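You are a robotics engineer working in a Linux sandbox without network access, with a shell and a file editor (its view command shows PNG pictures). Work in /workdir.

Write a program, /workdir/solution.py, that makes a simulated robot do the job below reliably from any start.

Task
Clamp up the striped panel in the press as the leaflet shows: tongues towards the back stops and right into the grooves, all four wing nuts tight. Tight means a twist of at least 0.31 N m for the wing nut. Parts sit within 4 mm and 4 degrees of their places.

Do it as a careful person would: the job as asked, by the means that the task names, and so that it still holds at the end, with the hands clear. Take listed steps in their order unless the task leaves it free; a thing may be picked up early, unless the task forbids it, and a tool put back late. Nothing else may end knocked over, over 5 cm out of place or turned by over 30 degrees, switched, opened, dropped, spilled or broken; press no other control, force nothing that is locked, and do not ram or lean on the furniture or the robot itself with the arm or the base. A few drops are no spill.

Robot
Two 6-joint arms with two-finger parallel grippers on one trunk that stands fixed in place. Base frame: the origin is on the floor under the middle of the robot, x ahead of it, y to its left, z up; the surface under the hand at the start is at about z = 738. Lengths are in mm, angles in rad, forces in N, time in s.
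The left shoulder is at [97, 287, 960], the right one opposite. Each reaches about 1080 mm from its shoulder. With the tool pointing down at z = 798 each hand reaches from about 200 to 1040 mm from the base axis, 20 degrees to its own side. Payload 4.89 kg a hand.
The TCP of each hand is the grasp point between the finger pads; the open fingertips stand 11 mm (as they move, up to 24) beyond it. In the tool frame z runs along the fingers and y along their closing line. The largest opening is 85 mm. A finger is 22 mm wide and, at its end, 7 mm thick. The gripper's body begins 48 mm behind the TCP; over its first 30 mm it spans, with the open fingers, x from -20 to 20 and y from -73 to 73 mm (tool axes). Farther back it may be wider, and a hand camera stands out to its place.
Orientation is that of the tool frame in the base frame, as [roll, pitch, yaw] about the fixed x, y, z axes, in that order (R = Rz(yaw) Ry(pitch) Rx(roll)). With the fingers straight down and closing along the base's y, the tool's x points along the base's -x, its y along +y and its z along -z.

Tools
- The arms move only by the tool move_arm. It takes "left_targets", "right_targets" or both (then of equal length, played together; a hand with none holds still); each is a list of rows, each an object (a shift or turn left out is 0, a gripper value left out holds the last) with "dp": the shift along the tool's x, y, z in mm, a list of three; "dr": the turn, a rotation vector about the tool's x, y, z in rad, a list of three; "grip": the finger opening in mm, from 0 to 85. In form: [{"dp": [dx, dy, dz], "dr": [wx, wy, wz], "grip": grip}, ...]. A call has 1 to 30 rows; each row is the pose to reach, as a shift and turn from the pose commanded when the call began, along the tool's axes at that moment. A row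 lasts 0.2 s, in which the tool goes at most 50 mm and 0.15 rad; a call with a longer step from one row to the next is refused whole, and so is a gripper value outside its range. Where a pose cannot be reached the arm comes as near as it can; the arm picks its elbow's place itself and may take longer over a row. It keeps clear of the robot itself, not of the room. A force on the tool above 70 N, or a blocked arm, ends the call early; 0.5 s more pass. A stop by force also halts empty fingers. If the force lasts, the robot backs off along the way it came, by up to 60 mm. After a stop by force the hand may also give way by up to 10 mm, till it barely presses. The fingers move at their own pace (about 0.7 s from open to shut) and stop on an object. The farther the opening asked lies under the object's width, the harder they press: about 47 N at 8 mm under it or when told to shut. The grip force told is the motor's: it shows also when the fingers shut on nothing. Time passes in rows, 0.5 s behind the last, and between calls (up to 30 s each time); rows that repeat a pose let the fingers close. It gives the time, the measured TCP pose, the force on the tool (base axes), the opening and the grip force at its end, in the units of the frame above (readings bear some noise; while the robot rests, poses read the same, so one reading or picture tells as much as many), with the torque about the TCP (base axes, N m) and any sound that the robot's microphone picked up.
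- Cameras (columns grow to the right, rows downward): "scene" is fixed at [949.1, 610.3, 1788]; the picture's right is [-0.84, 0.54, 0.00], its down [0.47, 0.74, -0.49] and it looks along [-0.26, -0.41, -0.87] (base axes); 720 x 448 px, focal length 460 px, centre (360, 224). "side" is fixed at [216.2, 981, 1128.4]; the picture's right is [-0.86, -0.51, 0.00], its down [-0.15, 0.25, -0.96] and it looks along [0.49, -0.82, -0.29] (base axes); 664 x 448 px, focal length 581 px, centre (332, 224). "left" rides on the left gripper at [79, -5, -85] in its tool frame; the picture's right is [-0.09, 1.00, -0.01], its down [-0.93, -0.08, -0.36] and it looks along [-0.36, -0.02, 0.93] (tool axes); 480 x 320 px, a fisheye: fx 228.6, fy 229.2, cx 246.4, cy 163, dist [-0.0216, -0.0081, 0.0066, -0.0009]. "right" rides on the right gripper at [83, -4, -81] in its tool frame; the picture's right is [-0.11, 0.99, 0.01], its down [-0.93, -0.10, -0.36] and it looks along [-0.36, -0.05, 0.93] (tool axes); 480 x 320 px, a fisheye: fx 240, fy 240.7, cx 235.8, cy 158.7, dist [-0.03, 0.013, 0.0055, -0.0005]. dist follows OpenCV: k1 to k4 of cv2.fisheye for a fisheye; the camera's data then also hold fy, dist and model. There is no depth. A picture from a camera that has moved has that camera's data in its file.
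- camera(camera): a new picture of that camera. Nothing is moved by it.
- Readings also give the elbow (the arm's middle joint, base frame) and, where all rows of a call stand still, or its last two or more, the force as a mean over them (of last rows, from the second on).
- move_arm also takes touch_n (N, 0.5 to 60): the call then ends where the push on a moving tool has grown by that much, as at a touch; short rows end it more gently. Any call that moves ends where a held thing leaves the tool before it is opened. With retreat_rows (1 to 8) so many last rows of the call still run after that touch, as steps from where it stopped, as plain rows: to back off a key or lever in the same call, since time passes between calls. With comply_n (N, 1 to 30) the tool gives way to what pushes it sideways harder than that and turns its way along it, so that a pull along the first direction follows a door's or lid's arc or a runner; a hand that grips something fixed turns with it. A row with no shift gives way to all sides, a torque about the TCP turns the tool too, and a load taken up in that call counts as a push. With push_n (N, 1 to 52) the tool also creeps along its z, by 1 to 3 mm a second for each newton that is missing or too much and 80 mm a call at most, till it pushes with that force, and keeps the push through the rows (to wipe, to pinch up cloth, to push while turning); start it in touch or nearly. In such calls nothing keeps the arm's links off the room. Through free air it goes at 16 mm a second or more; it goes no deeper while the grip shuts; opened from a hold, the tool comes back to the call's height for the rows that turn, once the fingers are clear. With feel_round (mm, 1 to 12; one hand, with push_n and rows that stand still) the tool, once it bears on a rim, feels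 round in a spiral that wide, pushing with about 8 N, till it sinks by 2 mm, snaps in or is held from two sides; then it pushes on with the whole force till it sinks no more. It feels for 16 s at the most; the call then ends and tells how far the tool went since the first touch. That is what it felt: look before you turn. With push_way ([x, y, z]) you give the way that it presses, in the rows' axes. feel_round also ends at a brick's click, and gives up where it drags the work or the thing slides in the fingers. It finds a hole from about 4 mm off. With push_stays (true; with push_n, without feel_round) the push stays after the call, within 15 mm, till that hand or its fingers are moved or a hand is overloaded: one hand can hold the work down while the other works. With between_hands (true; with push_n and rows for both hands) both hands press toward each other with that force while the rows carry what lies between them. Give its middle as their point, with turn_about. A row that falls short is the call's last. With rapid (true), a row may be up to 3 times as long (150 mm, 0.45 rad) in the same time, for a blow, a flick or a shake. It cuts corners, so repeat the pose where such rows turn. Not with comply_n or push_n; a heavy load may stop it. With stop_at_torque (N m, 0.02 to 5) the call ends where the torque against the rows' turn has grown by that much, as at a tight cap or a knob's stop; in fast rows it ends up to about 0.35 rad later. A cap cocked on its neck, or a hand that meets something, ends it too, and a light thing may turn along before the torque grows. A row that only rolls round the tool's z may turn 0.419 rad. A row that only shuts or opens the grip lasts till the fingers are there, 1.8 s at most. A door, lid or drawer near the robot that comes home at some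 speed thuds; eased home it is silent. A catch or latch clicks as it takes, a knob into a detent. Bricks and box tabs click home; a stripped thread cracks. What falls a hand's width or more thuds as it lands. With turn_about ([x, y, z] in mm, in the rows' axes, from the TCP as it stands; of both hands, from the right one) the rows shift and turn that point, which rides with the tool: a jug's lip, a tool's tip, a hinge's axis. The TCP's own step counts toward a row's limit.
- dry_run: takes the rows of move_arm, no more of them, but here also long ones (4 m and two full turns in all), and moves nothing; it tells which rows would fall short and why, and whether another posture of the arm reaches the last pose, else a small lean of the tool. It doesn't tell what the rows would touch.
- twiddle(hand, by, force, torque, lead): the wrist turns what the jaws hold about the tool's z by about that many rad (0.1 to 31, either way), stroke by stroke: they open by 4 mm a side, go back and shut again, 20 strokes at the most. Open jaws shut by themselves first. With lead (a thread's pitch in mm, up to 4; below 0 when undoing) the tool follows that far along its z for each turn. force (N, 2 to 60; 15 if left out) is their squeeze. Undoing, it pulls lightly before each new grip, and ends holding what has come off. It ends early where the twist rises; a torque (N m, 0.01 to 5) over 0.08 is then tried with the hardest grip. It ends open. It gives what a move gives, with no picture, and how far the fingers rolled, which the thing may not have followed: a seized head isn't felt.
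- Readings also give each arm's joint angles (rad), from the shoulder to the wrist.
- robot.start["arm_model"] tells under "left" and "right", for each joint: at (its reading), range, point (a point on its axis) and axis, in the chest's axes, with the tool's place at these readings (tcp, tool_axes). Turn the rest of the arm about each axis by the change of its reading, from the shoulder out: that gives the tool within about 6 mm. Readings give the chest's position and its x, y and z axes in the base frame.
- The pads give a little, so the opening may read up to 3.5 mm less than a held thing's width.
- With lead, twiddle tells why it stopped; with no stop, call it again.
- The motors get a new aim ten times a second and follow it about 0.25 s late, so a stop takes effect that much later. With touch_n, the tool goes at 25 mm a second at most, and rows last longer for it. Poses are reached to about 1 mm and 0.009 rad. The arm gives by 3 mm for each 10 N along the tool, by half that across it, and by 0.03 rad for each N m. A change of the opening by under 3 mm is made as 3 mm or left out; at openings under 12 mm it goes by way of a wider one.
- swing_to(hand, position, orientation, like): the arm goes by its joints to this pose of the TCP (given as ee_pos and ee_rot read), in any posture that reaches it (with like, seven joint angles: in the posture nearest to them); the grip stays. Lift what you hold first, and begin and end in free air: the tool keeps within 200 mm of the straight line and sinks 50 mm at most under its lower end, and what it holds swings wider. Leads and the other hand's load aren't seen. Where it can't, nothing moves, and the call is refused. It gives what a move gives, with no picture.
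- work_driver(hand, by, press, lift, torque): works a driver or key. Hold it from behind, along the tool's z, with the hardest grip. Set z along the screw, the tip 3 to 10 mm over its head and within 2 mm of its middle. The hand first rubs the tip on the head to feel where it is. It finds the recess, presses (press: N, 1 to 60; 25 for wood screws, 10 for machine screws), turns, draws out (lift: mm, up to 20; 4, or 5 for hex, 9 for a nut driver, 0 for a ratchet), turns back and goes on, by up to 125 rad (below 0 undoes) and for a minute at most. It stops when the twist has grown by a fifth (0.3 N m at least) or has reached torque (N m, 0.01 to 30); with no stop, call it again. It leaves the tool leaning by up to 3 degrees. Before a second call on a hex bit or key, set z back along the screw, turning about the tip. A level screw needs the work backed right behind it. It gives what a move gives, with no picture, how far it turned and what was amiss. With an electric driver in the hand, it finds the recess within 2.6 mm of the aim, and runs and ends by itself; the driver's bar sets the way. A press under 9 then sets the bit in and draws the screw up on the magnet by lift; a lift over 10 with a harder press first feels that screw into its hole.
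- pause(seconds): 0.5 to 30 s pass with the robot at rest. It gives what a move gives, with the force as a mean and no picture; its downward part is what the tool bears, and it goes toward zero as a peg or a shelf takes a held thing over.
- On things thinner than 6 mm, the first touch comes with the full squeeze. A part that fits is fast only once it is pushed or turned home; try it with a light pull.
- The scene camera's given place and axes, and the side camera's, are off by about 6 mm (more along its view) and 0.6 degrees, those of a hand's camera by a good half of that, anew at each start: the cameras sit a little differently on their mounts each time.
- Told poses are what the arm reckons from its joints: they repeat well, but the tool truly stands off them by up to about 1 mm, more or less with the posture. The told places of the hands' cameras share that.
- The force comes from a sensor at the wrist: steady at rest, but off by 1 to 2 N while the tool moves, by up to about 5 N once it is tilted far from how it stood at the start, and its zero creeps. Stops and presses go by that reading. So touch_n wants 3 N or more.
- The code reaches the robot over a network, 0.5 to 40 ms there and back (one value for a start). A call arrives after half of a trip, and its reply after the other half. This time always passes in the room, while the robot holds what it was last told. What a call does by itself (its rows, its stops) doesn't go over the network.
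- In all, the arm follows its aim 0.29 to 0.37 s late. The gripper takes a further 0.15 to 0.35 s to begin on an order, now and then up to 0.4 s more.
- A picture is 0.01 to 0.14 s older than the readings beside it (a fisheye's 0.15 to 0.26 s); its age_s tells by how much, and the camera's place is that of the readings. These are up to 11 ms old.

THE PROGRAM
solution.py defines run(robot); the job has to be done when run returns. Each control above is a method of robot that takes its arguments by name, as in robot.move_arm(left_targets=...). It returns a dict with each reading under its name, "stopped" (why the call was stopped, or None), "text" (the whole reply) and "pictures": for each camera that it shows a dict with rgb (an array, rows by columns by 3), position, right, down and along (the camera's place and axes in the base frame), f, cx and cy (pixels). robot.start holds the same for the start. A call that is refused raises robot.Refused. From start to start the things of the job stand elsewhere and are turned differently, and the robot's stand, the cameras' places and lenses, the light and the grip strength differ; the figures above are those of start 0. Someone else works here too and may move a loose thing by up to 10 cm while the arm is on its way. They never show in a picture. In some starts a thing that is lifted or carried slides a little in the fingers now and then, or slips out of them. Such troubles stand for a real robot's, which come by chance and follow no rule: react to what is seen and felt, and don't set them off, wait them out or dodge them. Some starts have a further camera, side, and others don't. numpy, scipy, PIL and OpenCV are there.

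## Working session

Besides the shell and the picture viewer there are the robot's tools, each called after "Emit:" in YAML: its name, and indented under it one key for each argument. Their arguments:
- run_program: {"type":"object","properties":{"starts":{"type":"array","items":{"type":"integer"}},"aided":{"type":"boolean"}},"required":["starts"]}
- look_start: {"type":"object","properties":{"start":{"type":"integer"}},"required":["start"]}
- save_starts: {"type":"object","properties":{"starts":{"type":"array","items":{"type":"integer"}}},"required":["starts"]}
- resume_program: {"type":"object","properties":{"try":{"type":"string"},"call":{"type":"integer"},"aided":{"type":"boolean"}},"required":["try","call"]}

Start 0 reads:
time: 0.0
left_ee_pos: [666.0, 452.5, 1013.0]
left_ee_rot: [3.142, 0.0, -3.14]
left_force: [0.0, 0.0, 0.0]
left_ft_torque: [0.0, 0.0, 0.0]
left_finger_gap: 85.1
left_gripper_force: 0.0
left_joint angles: [-0.276, 0.278, 0.0, 1.587, 1.864, 1.571, -0.274]
left_elbow: [174.1, 445.0, 1369.0]
right_ee_pos: [531.6, -177.5, 1058.0]
right_ee_rot: [-3.141, 0.0, -3.141]
right_force: [0.0, 0.0, 0.0]
right_ft_torque: [0.0, 0.0, 0.0]
right_finger_gap: 85.1
right_gripper_force: 0.1
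right_joint angles: [0.22, 0.072, 0.0, 1.716, 1.785, 1.571, 0.22]
right_elbow: [88.0, -407.0, 1383.9]
chest position: [-0.1, -0.1, 960.0]
chest axes: [[1.0, 0.0, 0.0], [0.0, 1.0, 0.0], [0.0, 0.0, 1.0]]
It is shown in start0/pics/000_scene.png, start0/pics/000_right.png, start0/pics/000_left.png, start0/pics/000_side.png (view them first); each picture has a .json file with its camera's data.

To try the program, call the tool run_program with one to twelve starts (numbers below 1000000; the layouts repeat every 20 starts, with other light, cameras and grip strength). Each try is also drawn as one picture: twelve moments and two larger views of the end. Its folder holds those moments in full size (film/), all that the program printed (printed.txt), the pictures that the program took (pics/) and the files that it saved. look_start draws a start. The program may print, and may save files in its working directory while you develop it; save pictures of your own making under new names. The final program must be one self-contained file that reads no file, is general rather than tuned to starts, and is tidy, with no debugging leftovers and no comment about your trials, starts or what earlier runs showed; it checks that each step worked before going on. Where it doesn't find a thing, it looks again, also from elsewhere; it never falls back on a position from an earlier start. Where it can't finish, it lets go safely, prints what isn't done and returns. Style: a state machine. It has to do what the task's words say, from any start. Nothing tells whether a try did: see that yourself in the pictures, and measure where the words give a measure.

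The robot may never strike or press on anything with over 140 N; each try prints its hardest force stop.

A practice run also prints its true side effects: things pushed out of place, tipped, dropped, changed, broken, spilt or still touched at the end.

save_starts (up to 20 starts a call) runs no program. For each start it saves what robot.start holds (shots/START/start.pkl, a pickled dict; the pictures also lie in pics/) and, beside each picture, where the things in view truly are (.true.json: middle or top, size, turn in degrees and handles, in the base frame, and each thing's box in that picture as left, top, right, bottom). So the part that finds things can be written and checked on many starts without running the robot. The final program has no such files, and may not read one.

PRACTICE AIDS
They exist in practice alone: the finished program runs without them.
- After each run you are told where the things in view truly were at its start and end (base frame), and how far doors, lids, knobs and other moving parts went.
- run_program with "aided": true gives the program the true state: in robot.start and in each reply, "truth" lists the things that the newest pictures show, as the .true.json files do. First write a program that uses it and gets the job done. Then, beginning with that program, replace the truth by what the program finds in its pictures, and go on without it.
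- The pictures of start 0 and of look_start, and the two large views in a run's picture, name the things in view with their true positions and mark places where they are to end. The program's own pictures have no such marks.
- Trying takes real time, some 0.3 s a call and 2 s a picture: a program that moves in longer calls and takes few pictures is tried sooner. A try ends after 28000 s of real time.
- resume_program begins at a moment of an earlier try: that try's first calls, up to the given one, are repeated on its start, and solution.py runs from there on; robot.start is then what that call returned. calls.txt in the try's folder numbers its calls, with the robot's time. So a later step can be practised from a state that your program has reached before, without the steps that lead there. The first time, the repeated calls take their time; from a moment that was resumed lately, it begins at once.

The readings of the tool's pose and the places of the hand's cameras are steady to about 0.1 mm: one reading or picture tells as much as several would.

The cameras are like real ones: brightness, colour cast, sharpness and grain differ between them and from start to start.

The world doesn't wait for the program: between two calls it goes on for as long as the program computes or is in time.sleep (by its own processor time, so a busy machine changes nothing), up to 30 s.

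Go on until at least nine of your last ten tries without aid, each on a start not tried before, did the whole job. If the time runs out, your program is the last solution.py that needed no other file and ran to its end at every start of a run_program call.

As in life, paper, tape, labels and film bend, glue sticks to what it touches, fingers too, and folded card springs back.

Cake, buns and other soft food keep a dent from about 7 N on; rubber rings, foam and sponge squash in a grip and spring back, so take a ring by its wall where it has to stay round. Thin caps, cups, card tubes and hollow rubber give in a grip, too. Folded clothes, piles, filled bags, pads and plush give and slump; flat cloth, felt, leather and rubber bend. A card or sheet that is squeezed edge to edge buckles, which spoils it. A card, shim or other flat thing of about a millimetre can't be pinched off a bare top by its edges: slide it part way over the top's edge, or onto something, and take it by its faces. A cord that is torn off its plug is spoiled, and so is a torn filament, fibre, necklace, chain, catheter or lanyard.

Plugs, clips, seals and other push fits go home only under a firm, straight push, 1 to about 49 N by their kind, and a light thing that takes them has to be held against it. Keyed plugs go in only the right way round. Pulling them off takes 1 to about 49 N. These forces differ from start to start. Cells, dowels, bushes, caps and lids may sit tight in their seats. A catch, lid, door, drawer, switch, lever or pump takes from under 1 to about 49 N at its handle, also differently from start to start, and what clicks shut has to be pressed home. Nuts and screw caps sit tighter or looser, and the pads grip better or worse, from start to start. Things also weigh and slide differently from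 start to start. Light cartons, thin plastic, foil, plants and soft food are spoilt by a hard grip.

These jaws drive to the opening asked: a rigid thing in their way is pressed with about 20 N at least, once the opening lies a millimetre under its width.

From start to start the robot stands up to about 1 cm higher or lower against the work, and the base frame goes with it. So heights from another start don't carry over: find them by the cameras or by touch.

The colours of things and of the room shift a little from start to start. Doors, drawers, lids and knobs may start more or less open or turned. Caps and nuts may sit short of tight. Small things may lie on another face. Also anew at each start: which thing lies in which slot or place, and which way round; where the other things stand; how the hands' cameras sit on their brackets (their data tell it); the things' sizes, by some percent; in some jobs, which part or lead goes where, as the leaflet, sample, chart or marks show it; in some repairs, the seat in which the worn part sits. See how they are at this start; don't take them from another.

```bash
cd /workdir; ls -laR . | head -50; cat start0/pics/*.json; nproc; free -g
```

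```text
.:
total 16
drwxr-xr-x  4 agent agent 4096 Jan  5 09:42 .
drwxr-xr-x 22 root  root  4096 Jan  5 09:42 ..
drwxr-xr-x  2 agent agent 4096 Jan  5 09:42 pics
drwxr-xr-x  3 agent agent 4096 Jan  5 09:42 start0

./pics:
total 8
drwxr-xr-x 2 agent agent 4096 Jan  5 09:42 .
drwxr-xr-x 4 agent agent 4096 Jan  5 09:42 ..

./start0:
total 12
drwxr-xr-x 3 agent agent 4096 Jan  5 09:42 .
drwxr-xr-x 4 agent agent 4096 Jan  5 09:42 ..
drwxr-xr-x 2 agent agent 4096 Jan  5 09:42 pics

./start0/pics:
total 1360
drwxr-xr-x 2 agent agent   4096 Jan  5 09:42 .
drwxr-xr-x 3 agent agent   4096 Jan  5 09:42 ..
-rw-r--r-- 1 agent agent    274 Jan  1  1970 000_left.json
-rw-r--r-- 1 agent agent 211824 Jan  1  1970 000_left.png
-rw-r--r-- 1 agent agent    272 Jan  1  1970 000_right.json
-rw-r--r-- 1 agent agent 233029 Jan  1  1970 000_right.png
-rw-r--r-- 1 agent agent    196 Jan  1  1970 000_scene.json
-rw-r--r-- 1 agent agent 466276 Jan  1  1970 000_scene.png
-rw-r--r-- 1 agent agent    197 Jan  1  1970 000_side.json
-rw-r--r-- 1 agent agent 454139 Jan  1  1970 000_side.png
{"position": [586.1, 447.3, 1098.2], "right": [0.0833, 0.9965, 0.0123], "down": [0.931, -0.0822, 0.3558], "along": [0.3555, -0.0182, -0.9345], "f": 228.6, "cx": 246.4, "cy": 163.0, "fy": 229.2, "dist": [-0.0216, -0.0081, 0.0066, -0.0009], "model": "fisheye", "age_s": 0.175}{"position": [449.6, -179.9, 1137.9], "right": [0.1096, 0.9938, -0.016], "down": [0.9267, -0.0963, 0.3632], "along": [0.3594, -0.0546, -0.9316], "f": 240.0, "cx": 235.8, "cy": 158.7, "fy": 240.7, "dist": [-0.03, 0.013, 0.0055, -0.0005], "model": "fisheye", "age_s": 0.227}{"position": [949.1, 610.3, 1788.0], "right": [-0.8424, 0.5389, 0.0], "down": [0.4702, 0.7351, -0.4884], "along": [-0.2632, -0.4114, -0.8726], "f": 460.0, "cx": 360.0, "cy": 224.0,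 "age_s": 0.079}{"position": [216.2, 981.0, 1128.4], "right": [-0.8612, -0.5083, 0.0], "down": [-0.1492, 0.2528, -0.9559], "along": [0.4859, -0.8232, -0.2936], "f": 581.3, "cx": 332.0, "cy": 224.0, "age_s": 0.066}2
               total        used        free      shared  buff/cache   available
Mem:               3           0           3           0           0           3
Swap:              0           0           0
```

View /workdir/start0/pics/000_scene.png

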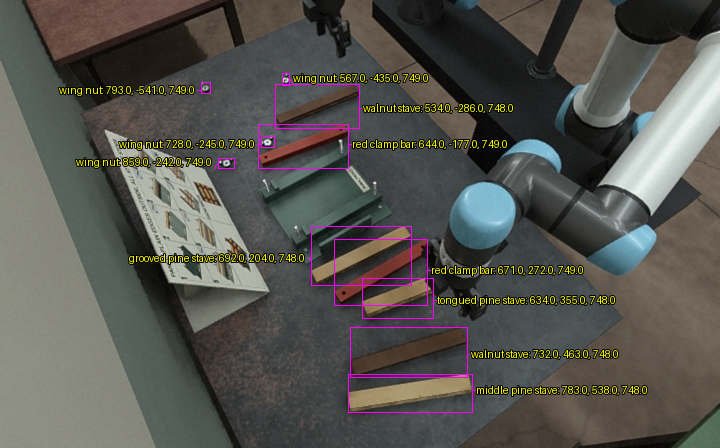

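View /workdir/start0/pics/000_right.png

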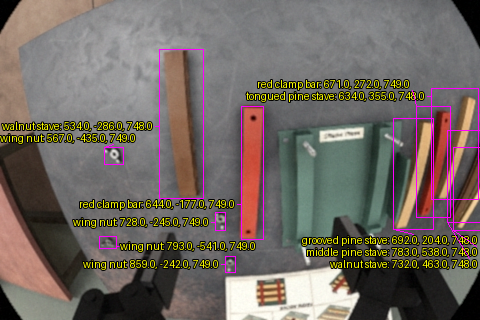

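View /workdir/start0/pics/000_left.png

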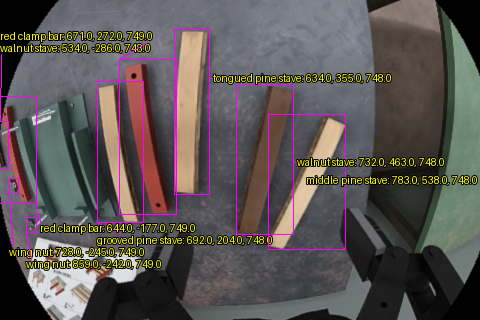

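View /workdir/start0/pics/000_side.png

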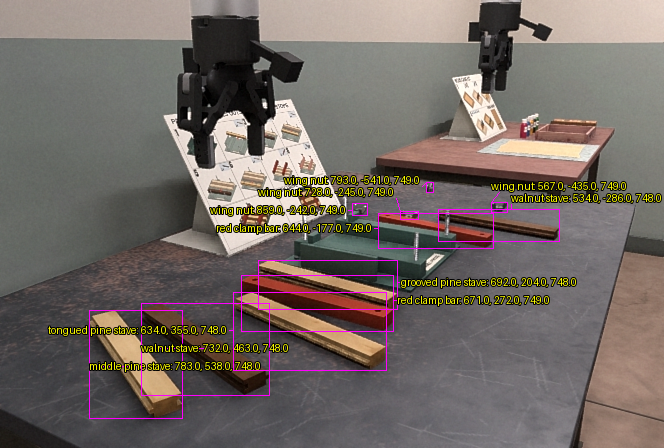

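Emit:
save_starts:
  starts: [0,1,2,3,4,5,6,7,8,9,10,11,12,13,14,15,16,17,18,19]

```text
shots/0: start.pkl, pics/000_scene.true.json, pics/000_right.true.json, pics/000_left.true.json, pics/000_side.true.json
shots/1: start.pkl, pics/000_scene.true.json, pics/000_right.true.json, pics/000_left.true.json, pics/000_side.true.json
shots/2: start.pkl, pics/000_scene.true.json, pics/000_right.true.json, pics/000_left.true.json, pics/000_side.true.json
shots/3: start.pkl, pics/000_scene.true.json, pics/000_right.true.json, pics/000_left.true.json, pics/000_side.true.json
shots/4: start.pkl, pics/000_scene.true.json, pics/000_right.true.json, pics/000_left.true.json, pics/000_side.true.json
shots/5: start.pkl, pics/000_scene.true.json, pics/000_right.true.json, pics/000_left.true.json, pics/000_side.true.json
shots/6: start.pkl, pics/000_scene.true.json, pics/000_right.true.json, pics/000_left.true.json, pics/000_side.true.json
shots/7: start.pkl, pics/000_scene.true.json, pics/000_right.true.json, pics/000_left.true.json, pics/000_side.true.json
shots/8: start.pkl, pics/000_scene.true.json, pics/000_right.true.json, pics/000_left.true.json, pics/000_side.true.json
shots/9: start.pkl, pics/000_scene.true.json, pics/000_right.true.json, pics/000_left.true.json, pics/000_side.true.json
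shots/10: start.pkl, pics/000_scene.true.json, pics/000_right.true.json, pics/000_left.true.json, pics/000_side.true.json
shots/11: start.pkl, pics/000_scene.true.json, pics/000_right.true.json, pics/000_left.true.json, pics/000_side.true.json
shots/12: start.pkl, pics/000_scene.true.json, pics/000_right.true.json, pics/000_left.true.json, pics/000_side.true.json
shots/13: start.pkl, pics/000_scene.true.json, pics/000_right.true.json, pics/000_left.true.json, pics/000_side.true.json
shots/14: start.pkl, pics/000_scene.true.json, pics/000_right.true.json, pics/000_left.true.json, pics/000_side.true.json
shots/15: start.pkl, pics/000_scene.true.json, pics/000_right.true.json, pics/000_left.true.json, pics/000_side.true.json
shots/16: start.pkl, pics/000_scene.true.json, pics/000_right.true.json, pics/000_left.true.json, pics/000_side.true.json
shots/17: start.pkl, pics/000_scene.true.json, pics/000_right.true.json, pics/000_left.true.json, pics/000_side.true.json
shots/18: start.pkl, pics/000_scene.true.json, pics/000_right.true.json, pics/000_left.true.json, pics/000_side.true.json
shots/19: start.pkl, pics/000_scene.true.json, pics/000_right.true.json, pics/000_left.true.json, pics/000_side.true.json
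```

```bash
cd /workdir; ls shots/0 shots/0/pics; cat shots/0/pics/000_scene.true.json; python3 -c "
import pickle
d=pickle.load(open('shots/0/start.pkl','rb'))
for k,v in d.items():
    if k=='pictures':
        for c,p in v.items(): print(c,{a:(b if a!='rgb' else b.shape) for a,b in p.items()})
    else: print(k,repr(v))
"; python3 -V; pip list 2>/dev/null
```

```text
shots/0:
pics
start.pkl

shots/0/pics:
000_left.json
000_left.png
000_left.true.json
000_right.json
000_right.png
000_right.true.json
000_scene.json
000_scene.png
000_scene.true.json
000_side.json
000_side.png
000_side.true.json
{"time_s": 0.0, "things": [{"name": "grooved pine stave", "centre": [692.0, 204.0, 748.0], "size": [265.0, 33.0, 20.0], "yaw": 175.0, "tilt": 0, "foot_top_z": [738.0, 758.0], "box": [311, 226, 411, 285]}, {"name": "walnut stave", "centre": [534.0, -286.0, 748.0], "size": [265.0, 38.0, 20.0], "yaw": -4.0, "tilt": 0, "foot_top_z": [738.0, 758.0], "box": [275, 84, 359, 128]}, {"name": "middle pine stave", "centre": [783.0, 538.0, 748.0], "size": [265.0, 38.0, 20.0], "yaw": -24.0, "tilt": 0, "foot_top_z": [738.0, 758.0], "box": [348, 374, 472, 412]}, {"name": "walnut stave", "centre": [732.0, 463.0, 748.0], "size": [265.0, 38.0, 20.0], "yaw": 164.0, "tilt": 0, "foot_top_z": [738.0, 758.0], "box": [350, 327, 467, 377]}, {"name": "tongued pine stave", "centre": [634.0, 355.0, 748.0], "size": [265.0, 38.0, 20.0], "yaw": -11.0, "tilt": 0, "foot_top_z": [738.0, 758.0], "box": [362, 278, 433, 318]}, {"name": "red clamp bar", "centre": [644.0, -177.0, 749.0], "size": [265.0, 31.0, 22.0], "yaw": -7.0, "tilt": 0, "foot_top_z": [738.0, 760.0], "box": [258, 124, 348, 168]}, {"name": "red clamp bar", "centre": [671.0, 272.0, 749.0], "size": [265.0, 31.0, 22.0], "yaw": 179.0, "tilt": 0, "foot_top_z":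 [738.0, 760.0], "box": [334, 239, 427, 305]}, {"name": "wing nut", "centre": [728.0, -245.0, 749.0], "size": [43.0, 19.0, 23.0], "yaw": 10.0, "tilt": 0, "foot_top_z": [738.0, 761.0], "box": [261, 136, 274, 147]}, {"name": "wing nut", "centre": [859.0, -242.0, 749.0], "size": [43.0, 19.0, 23.0], "yaw": -13.0, "tilt": 0, "foot_top_z": [738.0, 761.0], "box": [218, 158, 234, 168]}, {"name": "wing nut", "centre": [567.0, -435.0, 749.0], "size": [43.0, 19.0, 23.0], "yaw": 44.0, "tilt": 0, "foot_top_z": [738.0, 761.0], "box": [282, 73, 289, 85]}, {"name": "wing nut", "centre": [793.0, -541.0, 749.0], "size": [43.0, 19.0, 23.0], "yaw": 90.0, "tilt": 0, "foot_top_z": [738.0, 761.0], "box": [201, 82, 210, 93]}]}stopped None
text 'time: 0.0\nleft_ee_pos: [666.0, 452.5, 1013.0]\nleft_ee_rot: [3.142, 0.0, -3.14]\nleft_force: [0.0, 0.0, 0.0]\nleft_ft_torque: [0.0, 0.0, 0.0]\nleft_finger_gap: 85.1\nleft_gripper_force: 0.0\nleft_joint angles: [-0.276, 0.278, 0.0, 1.587, 1.864, 1.571, -0.274]\nleft_elbow: [174.1, 445.0, 1369.0]\nright_ee_pos: [531.6, -177.5, 1058.0]\nright_ee_rot: [-3.141, 0.0, -3.141]\nright_force: [0.0, 0.0, 0.0]\nright_ft_torque: [0.0, 0.0, 0.0]\nright_finger_gap: 85.1\nright_gripper_force: 0.1\nright_joint angles: [0.22, 0.072, 0.0, 1.716, 1.785, 1.571, 0.22]\nright_elbow: [88.0, -407.0, 1383.9]\nchest position: [-0.1, -0.1, 960.0]\nchest axes: [[1.0, 0.0, 0.0], [0.0, 1.0, 0.0], [0.0, 0.0, 1.0]]'
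time 0.0
left_ee_pos [666.0, 452.5, 1013.0]
left_ee_rot [3.142, 0.0, -3.14]
left_force [0.0, 0.0, 0.0]
left_ft_torque [0.0, 0.0, 0.0]
left_finger_gap 85.1
left_gripper_force 0.0
left_joint angles [-0.276, 0.278, 0.0, 1.587, 1.864, 1.571, -0.274]
left_elbow [174.1, 445.0, 1369.0]
right_ee_pos [531.6, -177.5, 1058.0]
right_ee_rot [-3.141, 0.0, -3.141]
right_force [0.0, 0.0, 0.0]
right_ft_torque [0.0, 0.0, 0.0]
right_finger_gap 85.1
right_gripper_force 0.1
right_joint angles [0.22, 0.072, 0.0, 1.716, 1.785, 1.571, 0.22]
right_elbow [88.0, -407.0, 1383.9]
chest position [-0.1, -0.1, 960.0]
chest axes [[1.0, 0.0, 0.0], [0.0, 1.0, 0.0], [0.0, 0.0, 1.0]]
scene {'position': array([ 949.1,  610.3, 1788. ]), 'right': array([-0.8424,  0.5389,  0.    ]), 'down': array([ 0.4702,  0.7351, -0.4884]), 'along': array([-0.2632, -0.4114, -0.8726]), 'f': 460.0, 'cx': 360.0, 'cy': 224.0, 'age_s': 0.079, 'rgb': (448, 720, 3)}
right {'position': array([ 449.6, -179.9, 1137.9]), 'right': array([ 0.1096,  0.9938, -0.016 ]), 'down': array([ 0.9267, -0.0963,  0.3632]), 'along': array([ 0.3594, -0.0546, -0.9316]), 'f': 240.0, 'cx': 235.8, 'cy': 158.7, 'fy': 240.7, 'dist': array([-0.03  ,  0.013 ,  0.0055, -0.0005]), 'model': 'fisheye', 'age_s': 0.227, 'rgb': (320, 480, 3)}
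left {'position': array([ 586.1,  447.3, 1098.2]), 'right': array([0.0833, 0.9965, 0.0123]), 'down': array([ 0.931 , -0.0822,  0.3558]), 'along': array([ 0.3555, -0.0182, -0.9345]), 'f': 228.6, 'cx': 246.4, 'cy': 163.0, 'fy': 229.2, 'dist': array([-0.0216, -0.0081,  0.0066, -0.0009]), 'model': 'fisheye', 'age_s': 0.175, 'rgb': (320, 480, 3)}
side {'position': array([ 216.2,  981. , 1128.4]), 'right': array([-0.8612, -0.5083,  0.    ]), 'down': array([-0.1492,  0.2528, -0.9559]), 'along': array([ 0.4859, -0.8232, -0.2936]), 'f': 581.3, 'cx': 332.0, 'cy': 224.0, 'age_s': 0.066, 'rgb': (448, 664, 3)}
arm_model {'left': {'at': [-0.27594, 0.27821, 0.0, 1.58633, 1.86401, 1.57115, -0.27437], 'range': [[-2.96706, 2.96706], [-1.65806, 1.95477], [0.0, 0.0], [0.03491, 2.86234], [-1.15192, 4.76475], [-2.96706, 2.96706], [-3.05433, 3.05433]], 'point': [[60.0, 420.0, 0.0], [97.6, 287.2, 0.0], [97.6, 287.2, 0.0], [174.2, 445.1, 408.7], [535.2, 547.3, 295.1], [569.8, 425.1, 295.1], [666.0, 452.4, 195.1]], 'axis': [[0.0, 0.0, -1.0], [-0.2725, 0.9622, 0.0], [0.0, 0.0, 0.0], [-0.2725, 0.9622, 0.0], [0.2725, -0.9622, 0.0], [0.9622, 0.2725, -0.0005], [0.0006, -0.0001, 1.0]], 'slides': [False, False, False, False, False, False, False], 'tcp': [665.9, 452.4, 53.1], 'tool_axes': [[-1.0, -0.0016, 0.0006], [-0.0016, 1.0, 0.0001], [-0.0006, 0.0001, -1.0]]}, 'right': {'at': [0.21956, 0.07103, 0.0, 1.71531, 1.78617, 1.57045, 0.21921], 'range': [[-2.96706, 2.96706], [-1.65806, 1.95477], [0.0, 0.0], [0.03491, 2.86234], [-1.15192, 4.76475], [-2.96706, 2.96706], [-3.05433, 3.05433]], 'point': [[60.0, -420.0, 0.0], [30.0, -285.3, 0.0], [30.0, -285.3, 0.0], [88.0, -406.6, 423.9], [461.7, -323.2, 340.1], [434.0, -199.3, 340.1], [531.6, -177.5, 240.0]], 'axis': [[0.0, 0.0, 1.0], [-0.2178, 0.976, 0.0], [0.0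, 0.0, 0.0], [-0.2178, 0.976, 0.0], [0.2178, -0.976, 0.0], [-0.976, -0.2178, 0.0002], [-0.0003, 0.0002, -1.0]], 'slides': [False, False, False, False, False, False, False], 'tcp': [531.6, -177.4, 98.0], 'tool_axes': [[-1.0, -0.0003, 0.0003], [-0.0003, 1.0, 0.0002], [-0.0003, 0.0002, -1.0]]}}
Python 3.13.15
```

```bash
cd /workdir; mkdir -p tmp; python3 -c "
import pickle,numpy as np,cv2,scipy
print(cv2.__version__,np.__version__,scipy.__version__)
ims=[]
for s in range(20):
    d=pickle.load(open(f'shots/{s}/start.pkl','rb'))
    p=d['pictures']
    print(s,list(p),d['left_ee_pos'],d['right_ee_pos'],p['scene']['position'],p['scene']['rgb'].shape,p['scene']['f'],p['left']['f'],p['right']['f'],p['left']['rgb'].shape, d['chest position'])
    im=p['scene']['rgb'].copy()
    cv2.putText(im,str(s),(10,30),0,1,(255,255,0),2)
    ims.append(im)
for k in range(4):
    g=ims[k*6:k*6+6]
    while len(g)<6:g.append(g[0]*0)
    cv2.imwrite(f'tmp/sc{k}.png',np.vstack([np.hstack(g[i*2:i*2+2]) for i in range(3)])[...,::-1])
"; python3 -c "import torch" ; python3 -c "import sklearn"; python3 -c "import matplotlib"; which gcc g++
```

```text
4.12.0 2.3.5 1.16.1
0 ['scene', 'right', 'left', 'side'] [666.0, 452.5, 1013.0] [531.6, -177.5, 1058.0] [ 949.1  610.3 1788. ] (448, 720, 3) 460.0 228.6 240.0 (320, 480, 3) [-0.1, -0.1, 960.0]
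1 ['scene', 'right', 'left', 'side'] [512.9, 225.9, 1106.8] [531.0, -180.6, 1040.4] [ 578.7  912.9 1439.9] (448, 720, 3) 434.2 226.3 225.6 (320, 480, 3) [0.0, -0.1, 959.9]
2 ['scene', 'right', 'left', 'side'] [675.4, 295.0, 1017.3] [636.6, -343.4, 1033.0] [ 994.1 -368.1 1748.3] (448, 720, 3) 411.0 219.4 243.0 (320, 480, 3) [-0.1, 0.1, 959.8]
3 ['scene', 'right', 'left', 'side'] [539.3, 151.3, 1053.0] [668.6, -317.4, 1025.4] [1057.2  512.8 1731.6] (448, 720, 3) 492.1 242.7 216.0 (320, 480, 3) [0.1, 0.0, 960.0]
4 ['scene', 'right', 'left', 'side'] [642.0, 225.5, 1025.0] [652.4, -219.9, 1054.9] [  463.  -1488.1  1807.1] (448, 720, 3) 615.4 232.7 246.0 (320, 480, 3) [-0.0, -0.1, 960.0]
5 ['scene', 'right', 'left', 'side'] [654.1, 233.1, 1066.8] [652.5, -264.7, 1064.3] [1166.6  587.4 1650.8] (448, 720, 3) 481.4 238.6 215.3 (320, 480, 3) [-0.1, 0.1, 960.1]
6 ['scene', 'right', 'left', 'side'] [623.9, 256.2, 1047.4] [635.3, -280.5, 1088.4] [ 903.7  704.3 1713.9] (448, 720, 3) 527.8 243.3 241.4 (320, 480, 3) [-0.2, -0.0, 959.9]
7 ['scene', 'right', 'left', 'side'] [607.2, 280.1, 1032.5] [575.0, -269.8, 1110.4] [ 958.3 -768.5 1550.1] (448, 720, 3) 430.5 240.3 212.1 (320, 480, 3) [0.0, 0.1, 960.0]
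8 ['scene', 'right', 'left', 'side'] [618.8, 272.6, 1050.7] [533.3, -172.5, 1082.8] [ 932.2 -737.2 1647.3] (448, 720, 3) 371.4 218.6 217.7 (320, 480, 3) [-0.1, -0.0, 960.0]
9 ['scene', 'right', 'left', 'side'] [615.9, 220.0, 1051.0] [501.4, -251.0, 1109.1] [ -96.7 -899.6 1598.1] (448, 720, 3) 615.4 229.7 240.2 (320, 480, 3) [-0.0, -0.2, 959.9]
10 ['scene', 'right', 'left', 'side'] [532.6, 173.8, 1096.2] [696.2, -385.2, 1018.6] [ 365.7 1163.5 1609.3] (448, 720, 3) 615.4 216.9 212.2 (320, 480, 3) [0.1, -0.0, 960.0]
11 ['scene', 'right', 'left', 'side'] [521.2, 206.0, 1028.7] [681.7, -300.5, 1021.8] [ 730.9  634.7 1686.3] (448, 720, 3) 380.4 235.3 224.4 (320, 480, 3) [-0.1, 0.0, 960.1]
12 ['scene', 'right', 'left', 'side'] [591.3, 433.6, 1085.1] [669.6, -190.8, 1024.1] [ 934.9  779.4 1660.5] (448, 720, 3) 456.1 233.0 234.8 (320, 480, 3) [-0.0, 0.0, 959.9]
13 ['scene', 'right', 'left', 'side'] [599.2, 335.3, 1015.7] [565.5, -189.3, 1036.9] [ 548.4 -576.8 1759.8] (448, 720, 3) 386.9 227.4 229.7 (320, 480, 3) [-0.1, 0.1, 960.0]
14 ['scene', 'right', 'left', 'side'] [500.5, 252.5, 1027.8] [636.6, -317.6, 1053.8] [ 194.1  820.  1439.9] (448, 720, 3) 528.6 216.2 234.4 (320, 480, 3) [0.1, 0.1, 959.9]
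15 ['scene', 'right', 'left', 'side'] [504.6, 244.0, 1037.9] [536.6, -161.6, 1084.2] [ 799.9 -621.  1601.7] (448, 720, 3) 420.2 226.3 228.1 (320, 480, 3) [-0.0, 0.1, 959.9]
16 ['scene', 'right', 'left', 'side'] [651.0, 248.1, 1027.1] [673.4, -349.1, 1044.3] [ 465.9  583.8 1794. ] (448, 720, 3) 447.7 212.7 225.5 (320, 480, 3) [-0.1, -0.1, 959.9]
17 ['scene', 'right', 'left', 'side'] [555.7, 331.6, 1096.1] [542.8, -140.1, 1083.3] [ 294.9 -566.2 2048.3] (448, 720, 3) 586.3 237.4 223.1 (320, 480, 3) [-0.0, 0.1, 960.0]
18 ['scene', 'right', 'left', 'side'] [522.1, 290.2, 1116.1] [549.7, -111.9, 1103.3] [ 974.7  674.2 1730.6] (448, 720, 3) 442.8 215.5 233.6 (320, 480, 3) [-0.1, 0.1, 960.0]
19 ['scene', 'right', 'left', 'side'] [548.3, 233.9, 1048.0] [530.4, -180.0, 1078.2] [  -35.4 -1007.6  2156.2] (448, 720, 3) 615.4 243.2 245.0 (320, 480, 3) [-0.0, 0.1, 960.0]Traceback (most recent call last):
  File "<string>", line 1, in <module>
    import torch
ModuleNotFoundError: No module named 'torch'
Traceback (most recent call last):
  File "<string>", line 1, in <module>
    import sklearn
ModuleNotFoundError: No module named 'sklearn'
Traceback (most recent call last):
  File "<string>", line 1, in <module>
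    import matplotlib
ModuleNotFoundError: No module named 'matplotlib'
which: no gcc in (/usr/local/sbin:/usr/local/bin:/usr/sbin:/usr/bin:/sbin:/bin)
which: no g++ in (/usr/local/sbin:/usr/local/bin:/usr/sbin:/usr/bin:/sbin:/bin)
```

View /workdir/tmp/sc0.png

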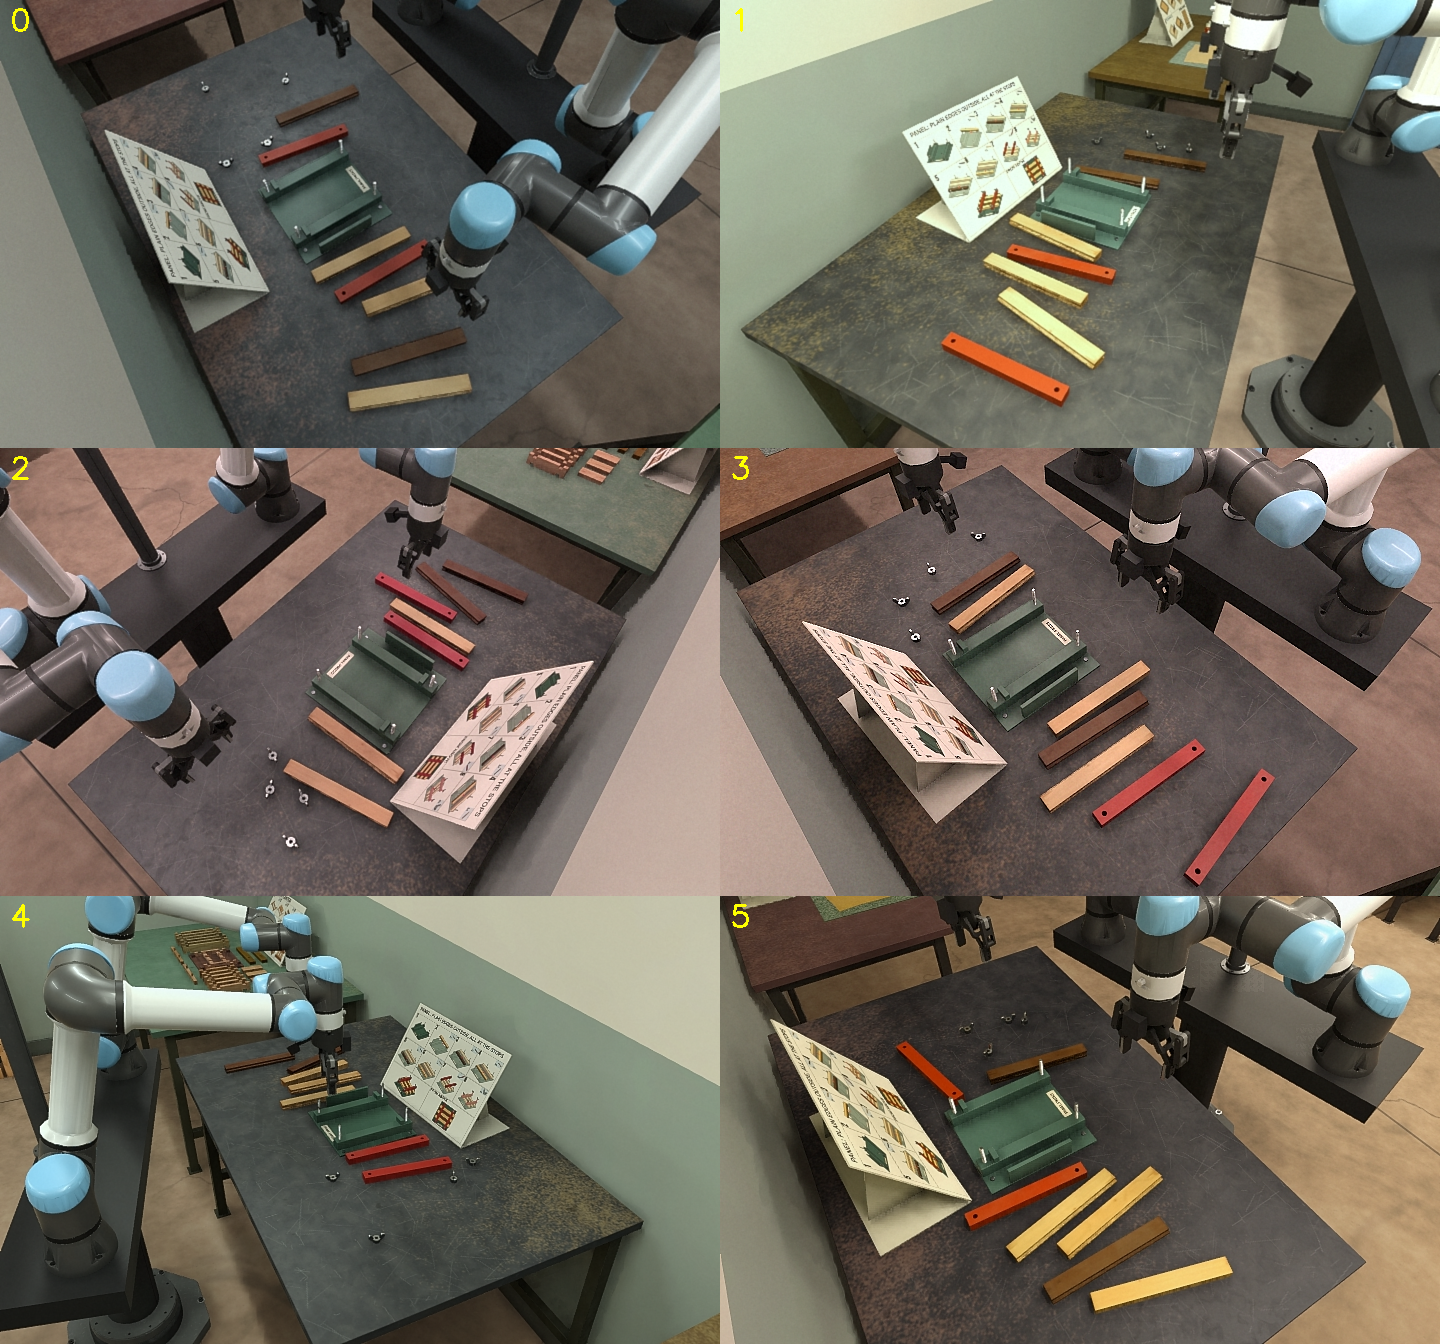

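View /workdir/tmp/sc1.png

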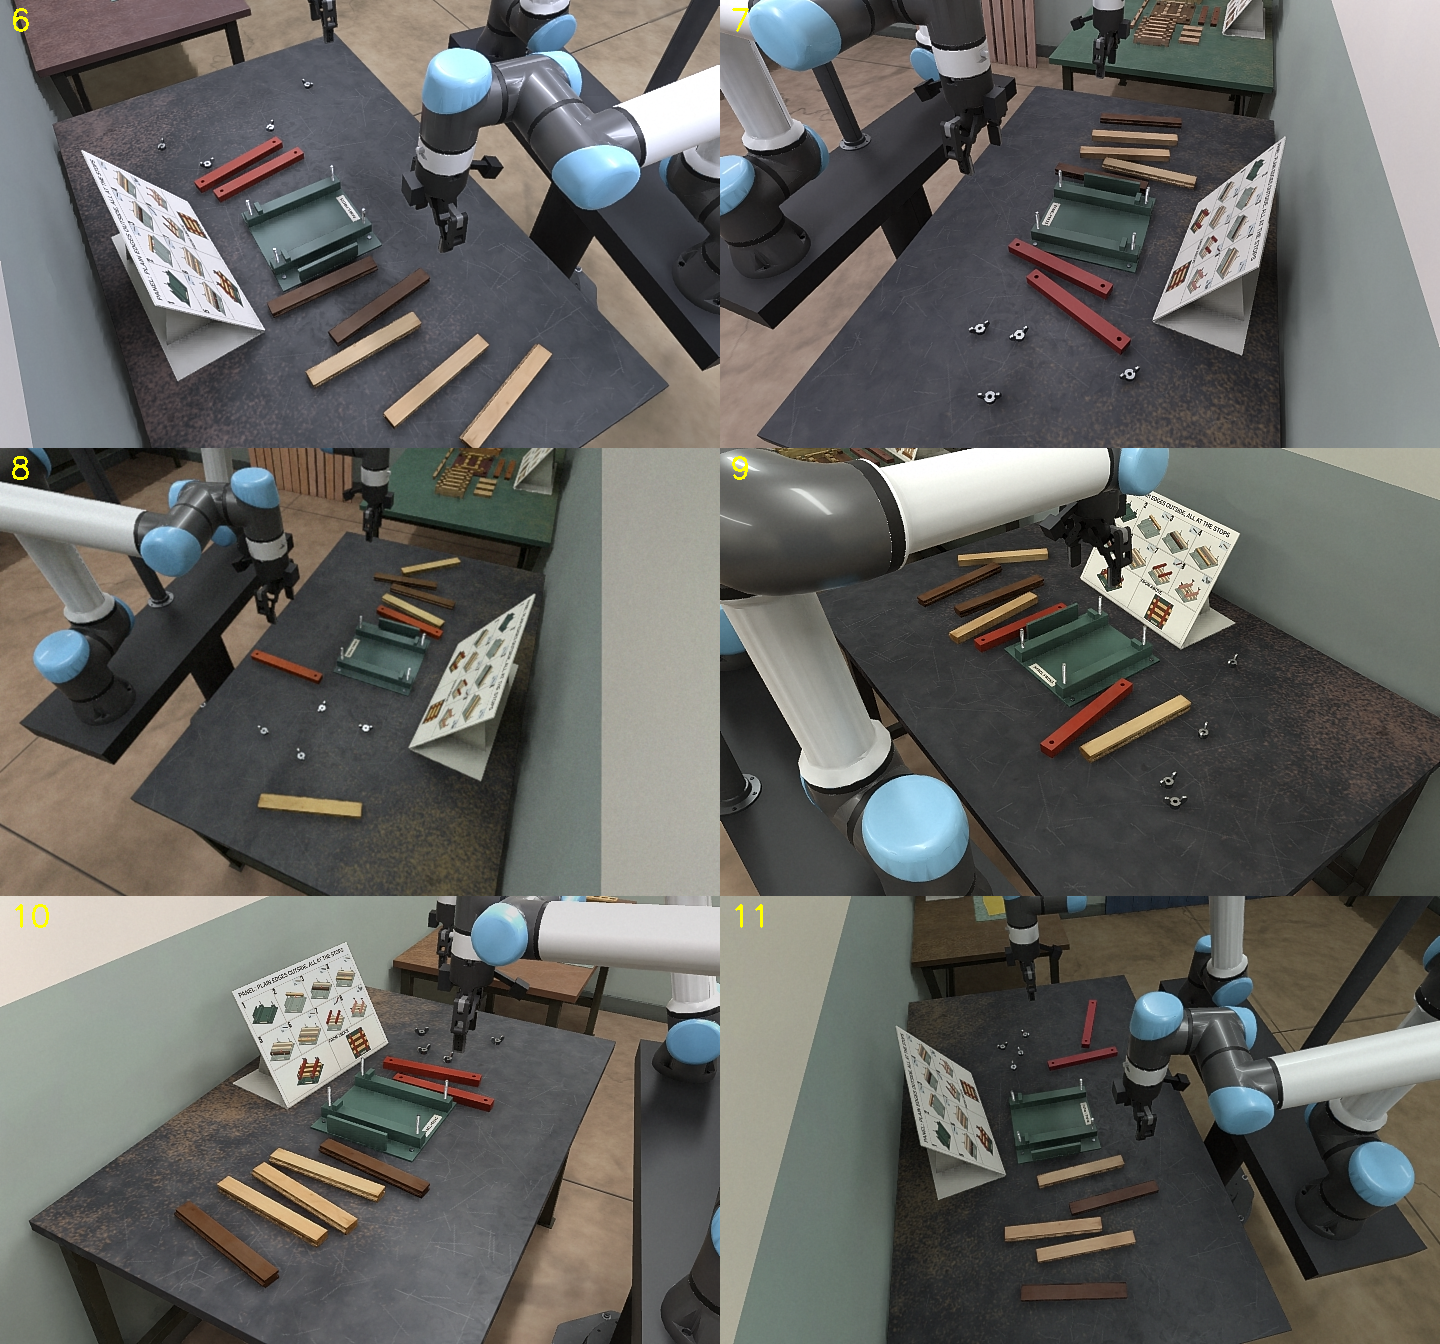

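```bash
cd /workdir; cat > tmp/tr.py <<'E'
import json,glob
def things(s):
    out={}
    for f in glob.glob(f'/workdir/shots/{s}/pics/*.true.json'):
        for t in json.load(open(f))['things']:
            out[(t['name'],tuple(t['centre']))]=t
    return sorted(out.values(),key=lambda t:t['centre'][1])
if __name__=='__main__':
  ab={'grooved pine stave':'G','walnut stave':'W','middle pine stave':'M','tongued pine stave':'T','red clamp bar':'B','wing nut':'n'}
  for s in range(20):
    T=things(s)
    print(s,' '.join(f"{ab.get(t['name'],t['name'])}({t['centre'][0]:.0f},{t['centre'][1]:.0f},{t['yaw']:.0f}{',T%d'%t['tilt'] if t['tilt'] else ''})" for t in T))
    print('    ',{ab.get(t['name']):[int(v) for v in t['size']] for t in T},T[0]['foot_top_z'][0])
E
python3 tmp/tr.py
```

```text
0 n(793,-541,90) n(567,-435,44) W(534,-286,-4) n(728,-245,10) n(859,-242,-13) B(644,-177,-7) G(692,204,175) B(671,272,179) T(634,355,-11) W(732,463,164) M(783,538,-24)
     {'n': [43, 19, 23], 'W': [265, 38, 20], 'B': [265, 31, 22], 'G': [265, 33, 20], 'T': [265, 38, 20], 'M': [265, 38, 20]} 738.0
1 n(700,-450,137) n(561,-388,103) n(655,-374,142) n(862,-358,40) W(631,-296,177) W(757,-154,-3) T(850,150,-19) B(806,237,-4) G(848,297,165) M(779,409,-25) B(826,518,-11)
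     {'n': [41, 18, 22], 'W': [253, 36, 19], 'T': [253, 36, 19], 'B': [253, 29, 21], 'G': [253, 31, 19], 'M': [253, 36, 19]} 745.0
2 n(796,-358,-176) n(679,-300,-66) n(757,-268,-23) n(627,-234,-18) G(812,-209,9) T(773,-90,179) B(746,289,-2) M(733,344,-2) B(635,405,1) W(711,487,164) W(776,596,5)
     {'n': [46, 20, 24], 'G': [279, 34, 21], 'T': [279, 40, 21], 'B': [279, 32, 24], 'M': [279, 40, 21], 'W': [279, 40, 21]} 742.0
3 n(478,-497,-48) n(655,-482,-98) n(778,-442,-43) W(594,-355,0) n(820,-318,91) T(600,-277,4) panel leaflet(963,-99,-91) G(619,132,-7) W(684,180,-10) M(743,246,172) B(691,346,171) B(645,517,4)
     {'n': [45, 20, 24], 'W': [276, 39, 21], 'T': [276, 39, 21], None: [401, 184, 253], 'G': [276, 34, 21], 'M': [276, 39, 21], 'B': [276, 32, 23]} 735.0
4 n(720,-463,1) n(974,-287,78) B(861,-229,4) n(1049,-227,168) n(656,-219,-172) B(831,-128,10) M(678,192,12) T(714,276,-168) G(690,349,-159) W(709,442,33) W(510,460,-167)
     {'n': [41, 18, 22], 'B': [250, 29, 21], 'M': [250, 36, 19], 'T': [250, 36, 19], 'G': [250, 31, 19], 'W': [250, 36, 19]} 743.0
5 n(639,-403,-7) n(528,-353,160) B(815,-331,-91) n(496,-319,-143) n(654,-286,25) W(589,-157,159) B(873,133,-16) M(848,219,-2) T(773,286,-3) W(854,352,-13) G(821,457,-30)
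     {'n': [45, 20, 24], 'B': [272, 31, 23], 'W': [272, 39, 21], 'M': [272, 39, 21], 'T': [272, 39, 21], 'G': [272, 34, 21]} 735.0
6 n(621,-538,124) n(1052,-429,-115) n(767,-399,-130) n(951,-321,-169) B(874,-290,20) B(834,-238,-163) W(785,128,8) W(689,211,-162) M(752,288,-169) G(647,395,19) T(540,467,-154)
     {'n': [40, 18, 21], 'B': [244, 28, 21], 'W': [244, 35, 19], 'M': [244, 35, 19], 'G': [244, 30, 19], 'T': [244, 35, 19]} 740.0
7 n(671,-514,-157) n(579,-396,-129) n(662,-379,60) n(897,-376,48) B(745,-279,-20) B(665,-187,-10) W(643,167,2) M(765,236,-179) T(670,305,18) G(673,400,-165) W(664,505,-165)
     {'n': [45, 20, 24], 'B': [273, 31, 23], 'W': [273, 39, 21], 'M': [273, 39, 21], 'T': [273, 39, 21], 'G': [273, 34, 21]} 743.0
8 T(709,-483,14) n(632,-370,-39) n(501,-336,169) n(767,-234,-169) n(625,-212,-98) B(455,-104,175) B(772,223,-14) M(768,289,-19) W(783,375,173) W(699,448,4) G(774,572,-144)
     {'T': [249, 35, 19], 'n': [41, 18, 22], 'B': [249, 29, 21], 'M': [249, 35, 19], 'W': [249, 35, 19], 'G': [249, 31, 19]} 747.0
9 n(495,-475,-38) n(522,-435,177) n(669,-395,23) M(582,-295,-6) n(896,-292,9) B(531,-208,8) B(628,141,177) T(603,226,4) W(674,302,-3) W(628,420,-176) G(803,467,147)
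     {'n': [43, 19, 23], 'M': [260, 37, 20], 'B': [260, 30, 22], 'T': [260, 37, 20], 'W': [260, 37, 20], 'G': [260, 32, 20]} 731.0
10 n(548,-496,-144) n(772,-472,28) n(735,-364,-130) n(658,-341,-113) B(683,-252,-1) panel leaflet(1006,-200,-107) B(632,-161,-8) W(699,187,-15) M(785,245,-9) T(802,327,-20) G(846,383,164) W(887,492,-22)
     {'n': [44, 20, 23], 'B': [267, 31, 23], None: [434, 199, 274], 'W': [267, 38, 21], 'M': [267, 38, 21], 'T': [267, 38, 21], 'G': [267, 33, 21]} 741.0
11 B(471,-429,71) n(711,-417,129) n(797,-371,18) n(738,-330,108) n(769,-267,96) B(532,-257,-175) panel leaflet(966,-52,-79) M(628,163,-176) W(557,257,-176) T(730,312,-6) G(658,370,179) W(708,465,170)
     {'B': [244, 28, 21], 'n': [40, 18, 21], None: [410, 188, 259], 'M': [244, 35, 19], 'W': [244, 35, 19], 'T': [244, 35, 19], 'G': [244, 30, 19]} 736.0
12 n(562,-310,-109) n(626,-292,9) n(508,-231,-41) n(584,-218,21) W(550,-130,174) T(696,-58,-172) M(693,297,5) G(565,374,-166) B(673,458,179) W(606,525,-5) B(555,631,-173)
     {'n': [44, 20, 23], 'W': [268, 38, 21], 'T': [268, 38, 21], 'M': [268, 38, 21], 'G': [268, 33, 21], 'B': [268, 31, 23]} 748.0
13 n(790,-498,-177) n(763,-438,17) n(829,-379,19) B(662,-294,-151) n(860,-259,-106) B(695,-162,6) W(717,175,10) M(712,251,7) W(704,319,-167) T(703,386,-170) G(656,511,168)
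     {'n': [43, 19, 23], 'B': [265, 31, 22], 'W': [265, 38, 20], 'M': [265, 38, 20], 'T': [265, 38, 20], 'G': [265, 33, 20]} 733.0
14 n(426,-413,76) n(486,-399,109) n(406,-297,121) B(662,-257,-18) n(479,-232,12) B(578,-177,-9) T(766,148,171) W(792,216,-19) M(894,258,155) W(905,393,156) G(896,491,160)
     {'n': [40, 18, 21], 'B': [242, 28, 20], 'T': [242, 34, 19], 'W': [242, 34, 19], 'M': [242, 34, 19], 'G': [242, 30, 19]} 742.0
15 n(702,-367,-87) n(859,-339,-9) n(553,-319,25) n(745,-303,-62) B(643,-232,2) B(637,-164,5) W(668,203,-177) M(745,266,0) W(844,326,0) G(810,441,169) T(732,546,-22)
     {'n': [45, 20, 24], 'B': [278, 32, 23], 'W': [278, 40, 21], 'M': [278, 40, 21], 'G': [278, 34, 21], 'T': [278, 40, 21]} 738.0
16 G(533,-524,2) n(749,-482,-46) n(588,-391,26) n(687,-349,-95) n(877,-287,-68) M(536,-196,110) W(833,110,-16) B(885,182,163) W(906,292,-19) T(816,395,177) B(961,455,1)
     {'G': [249, 31, 19], 'n': [41, 18, 22], 'M': [249, 35, 19], 'W': [249, 35, 19], 'B': [249, 29, 21], 'T': [249, 35, 19]} 742.0
17 n(882,-286,-71) W(539,-267,-67) n(733,-229,-90) n(650,-215,-97) n(844,-180,-9) M(744,-116,-167) B(739,268,-172) B(664,332,-1) W(694,410,2) G(666,466,-179) T(604,597,172)
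     {'n': [45, 20, 24], 'W': [275, 39, 21], 'M': [275, 39, 21], 'B': [275, 32, 23], 'G': [275, 34, 21], 'T': [275, 39, 21]} 741.0
18 T(573,-369,-7) n(636,-291,96) n(684,-227,-144) n(870,-196,-82) n(642,-140,-59) B(660,-54,-5) M(693,277,168) W(753,330,173) G(731,427,-169) B(692,491,-173) W(704,605,-180)
     {'T': [256, 36, 20], 'n': [42, 19, 22], 'B': [256, 30, 22], 'M': [256, 36, 20], 'W': [256, 36, 20], 'G': [256, 31, 20]} 738.0
19 n(767,-432,60) n(676,-358,24) n(694,-280,-25) n(606,-268,-165) B(703,-237,-7) W(691,-127,12) G(604,234,-168) W(644,321,-174) T(711,390,0) B(721,489,173) M(619,563,8)
     {'n': [43, 19, 23], 'B': [264, 30, 22], 'W': [264, 38, 20], 'G': [264, 33, 20], 'T': [264, 38, 20], 'M': [264, 38, 20]} 736.0
```

```bash
cd /workdir; mkdir -p dev; cat > dev/base.py <<'E'
import numpy as np, cv2, pickle
from scipy.spatial.transform import Rotation as Rot

def rpy(r): return Rot.from_euler('xyz', r).as_matrix()
def Rz(a): return Rot.from_euler('z', a).as_matrix()
def Ry(a): return Rot.from_euler('y', a).as_matrix()
def Rx(a): return Rot.from_euler('x', a).as_matrix()
DOWN = np.diag([-1., 1., -1.])
def down(yaw=0.): return Rz(yaw) @ DOWN

class Arm:
    def __init__(s, robot, side):
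        s.r, s.side = robot, side
        s.read(robot.start)
        s.p, s.R = s.mp.copy(), s.mR.copy()
    def read(s, o):
        s.o = o
        s.mp = np.array(o[s.side+'_ee_pos']); s.mR = rpy(o[s.side+'_ee_rot'])
        s.F = np.array(o[s.side+'_force']); s.T = np.array(o[s.side+'_ft_torque']); s.gap = o[s.side+'_finger_gap']
        s.q = np.array(o[s.side+'_joint angles'])
    def go(s, p=None, R=None, grip=None, step=45., turn=0.14, hold=0, **kw):
        p = s.p if p is None else np.array(p, float); R = s.R if R is None else R
        while True:
            dp = s.R.T @ (p - s.p); dr = Rot.from_matrix(s.R.T @ R).as_rotvec()
            n = max(1, int(np.ceil(max(np.linalg.norm(dp)/step, np.linalg.norm(dr)/turn))))
            m = min(n, 30-hold)
            rows = [dict(dp=list(dp*(i+1)/n), dr=list(dr*(i+1)/n)) for i in range(m)]
            rows += [dict(rows[-1]) for _ in range(hold)]
            if grip is not None:
                for r in rows: r['grip'] = float(grip)
            o = s.r.move_arm(**{s.side+'_targets': rows}, **kw)
            s.read(o)
            s.p = s.p + s.R @ (dp*m/n); s.R = s.R @ Rot.from_rotvec(dr*m/n).as_matrix()
            if o['stopped']:
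                print('STOP', o['stopped']); s.p, s.R = s.mp.copy(), s.mR.copy(); return o
            if m == n: return o
    def pic(s):
        return s.r.camera(camera=s.side)['pictures'][s.side]
E
cat dev/base.py > solution.py; cat >> solution.py <<'E'

def run(robot):
    import os
    print(os.getcwd(), os.listdir('.'), [m for m in dir(robot) if not m.startswith('_')])
    L, R = Arm(robot,'left'), Arm(robot,'right')
    P=[]
    o=R.go([620,0,1000], down(0))
    print(o['text'], list(o['pictures']), list(o))
    P.append(R.pic())
    R.go([650,0,900], down(0)); P.append(R.pic())
    for y in (0,-100,100):
        R.go([800,y,960], Ry(-0.5)@down(0)); P.append(R.pic())
    for y in (110,0,-110):
        R.go([860,y,930], Ry(-0.7)@down(0),touch_n=5) if 0 else R.go([840,y,950], Ry(-0.7)@down(0)); P.append(R.pic())
    print(R.o['text'],R.p)
    pickle.dump(P,open('P.pkl','wb'))
E
```

```text
(no output)
```

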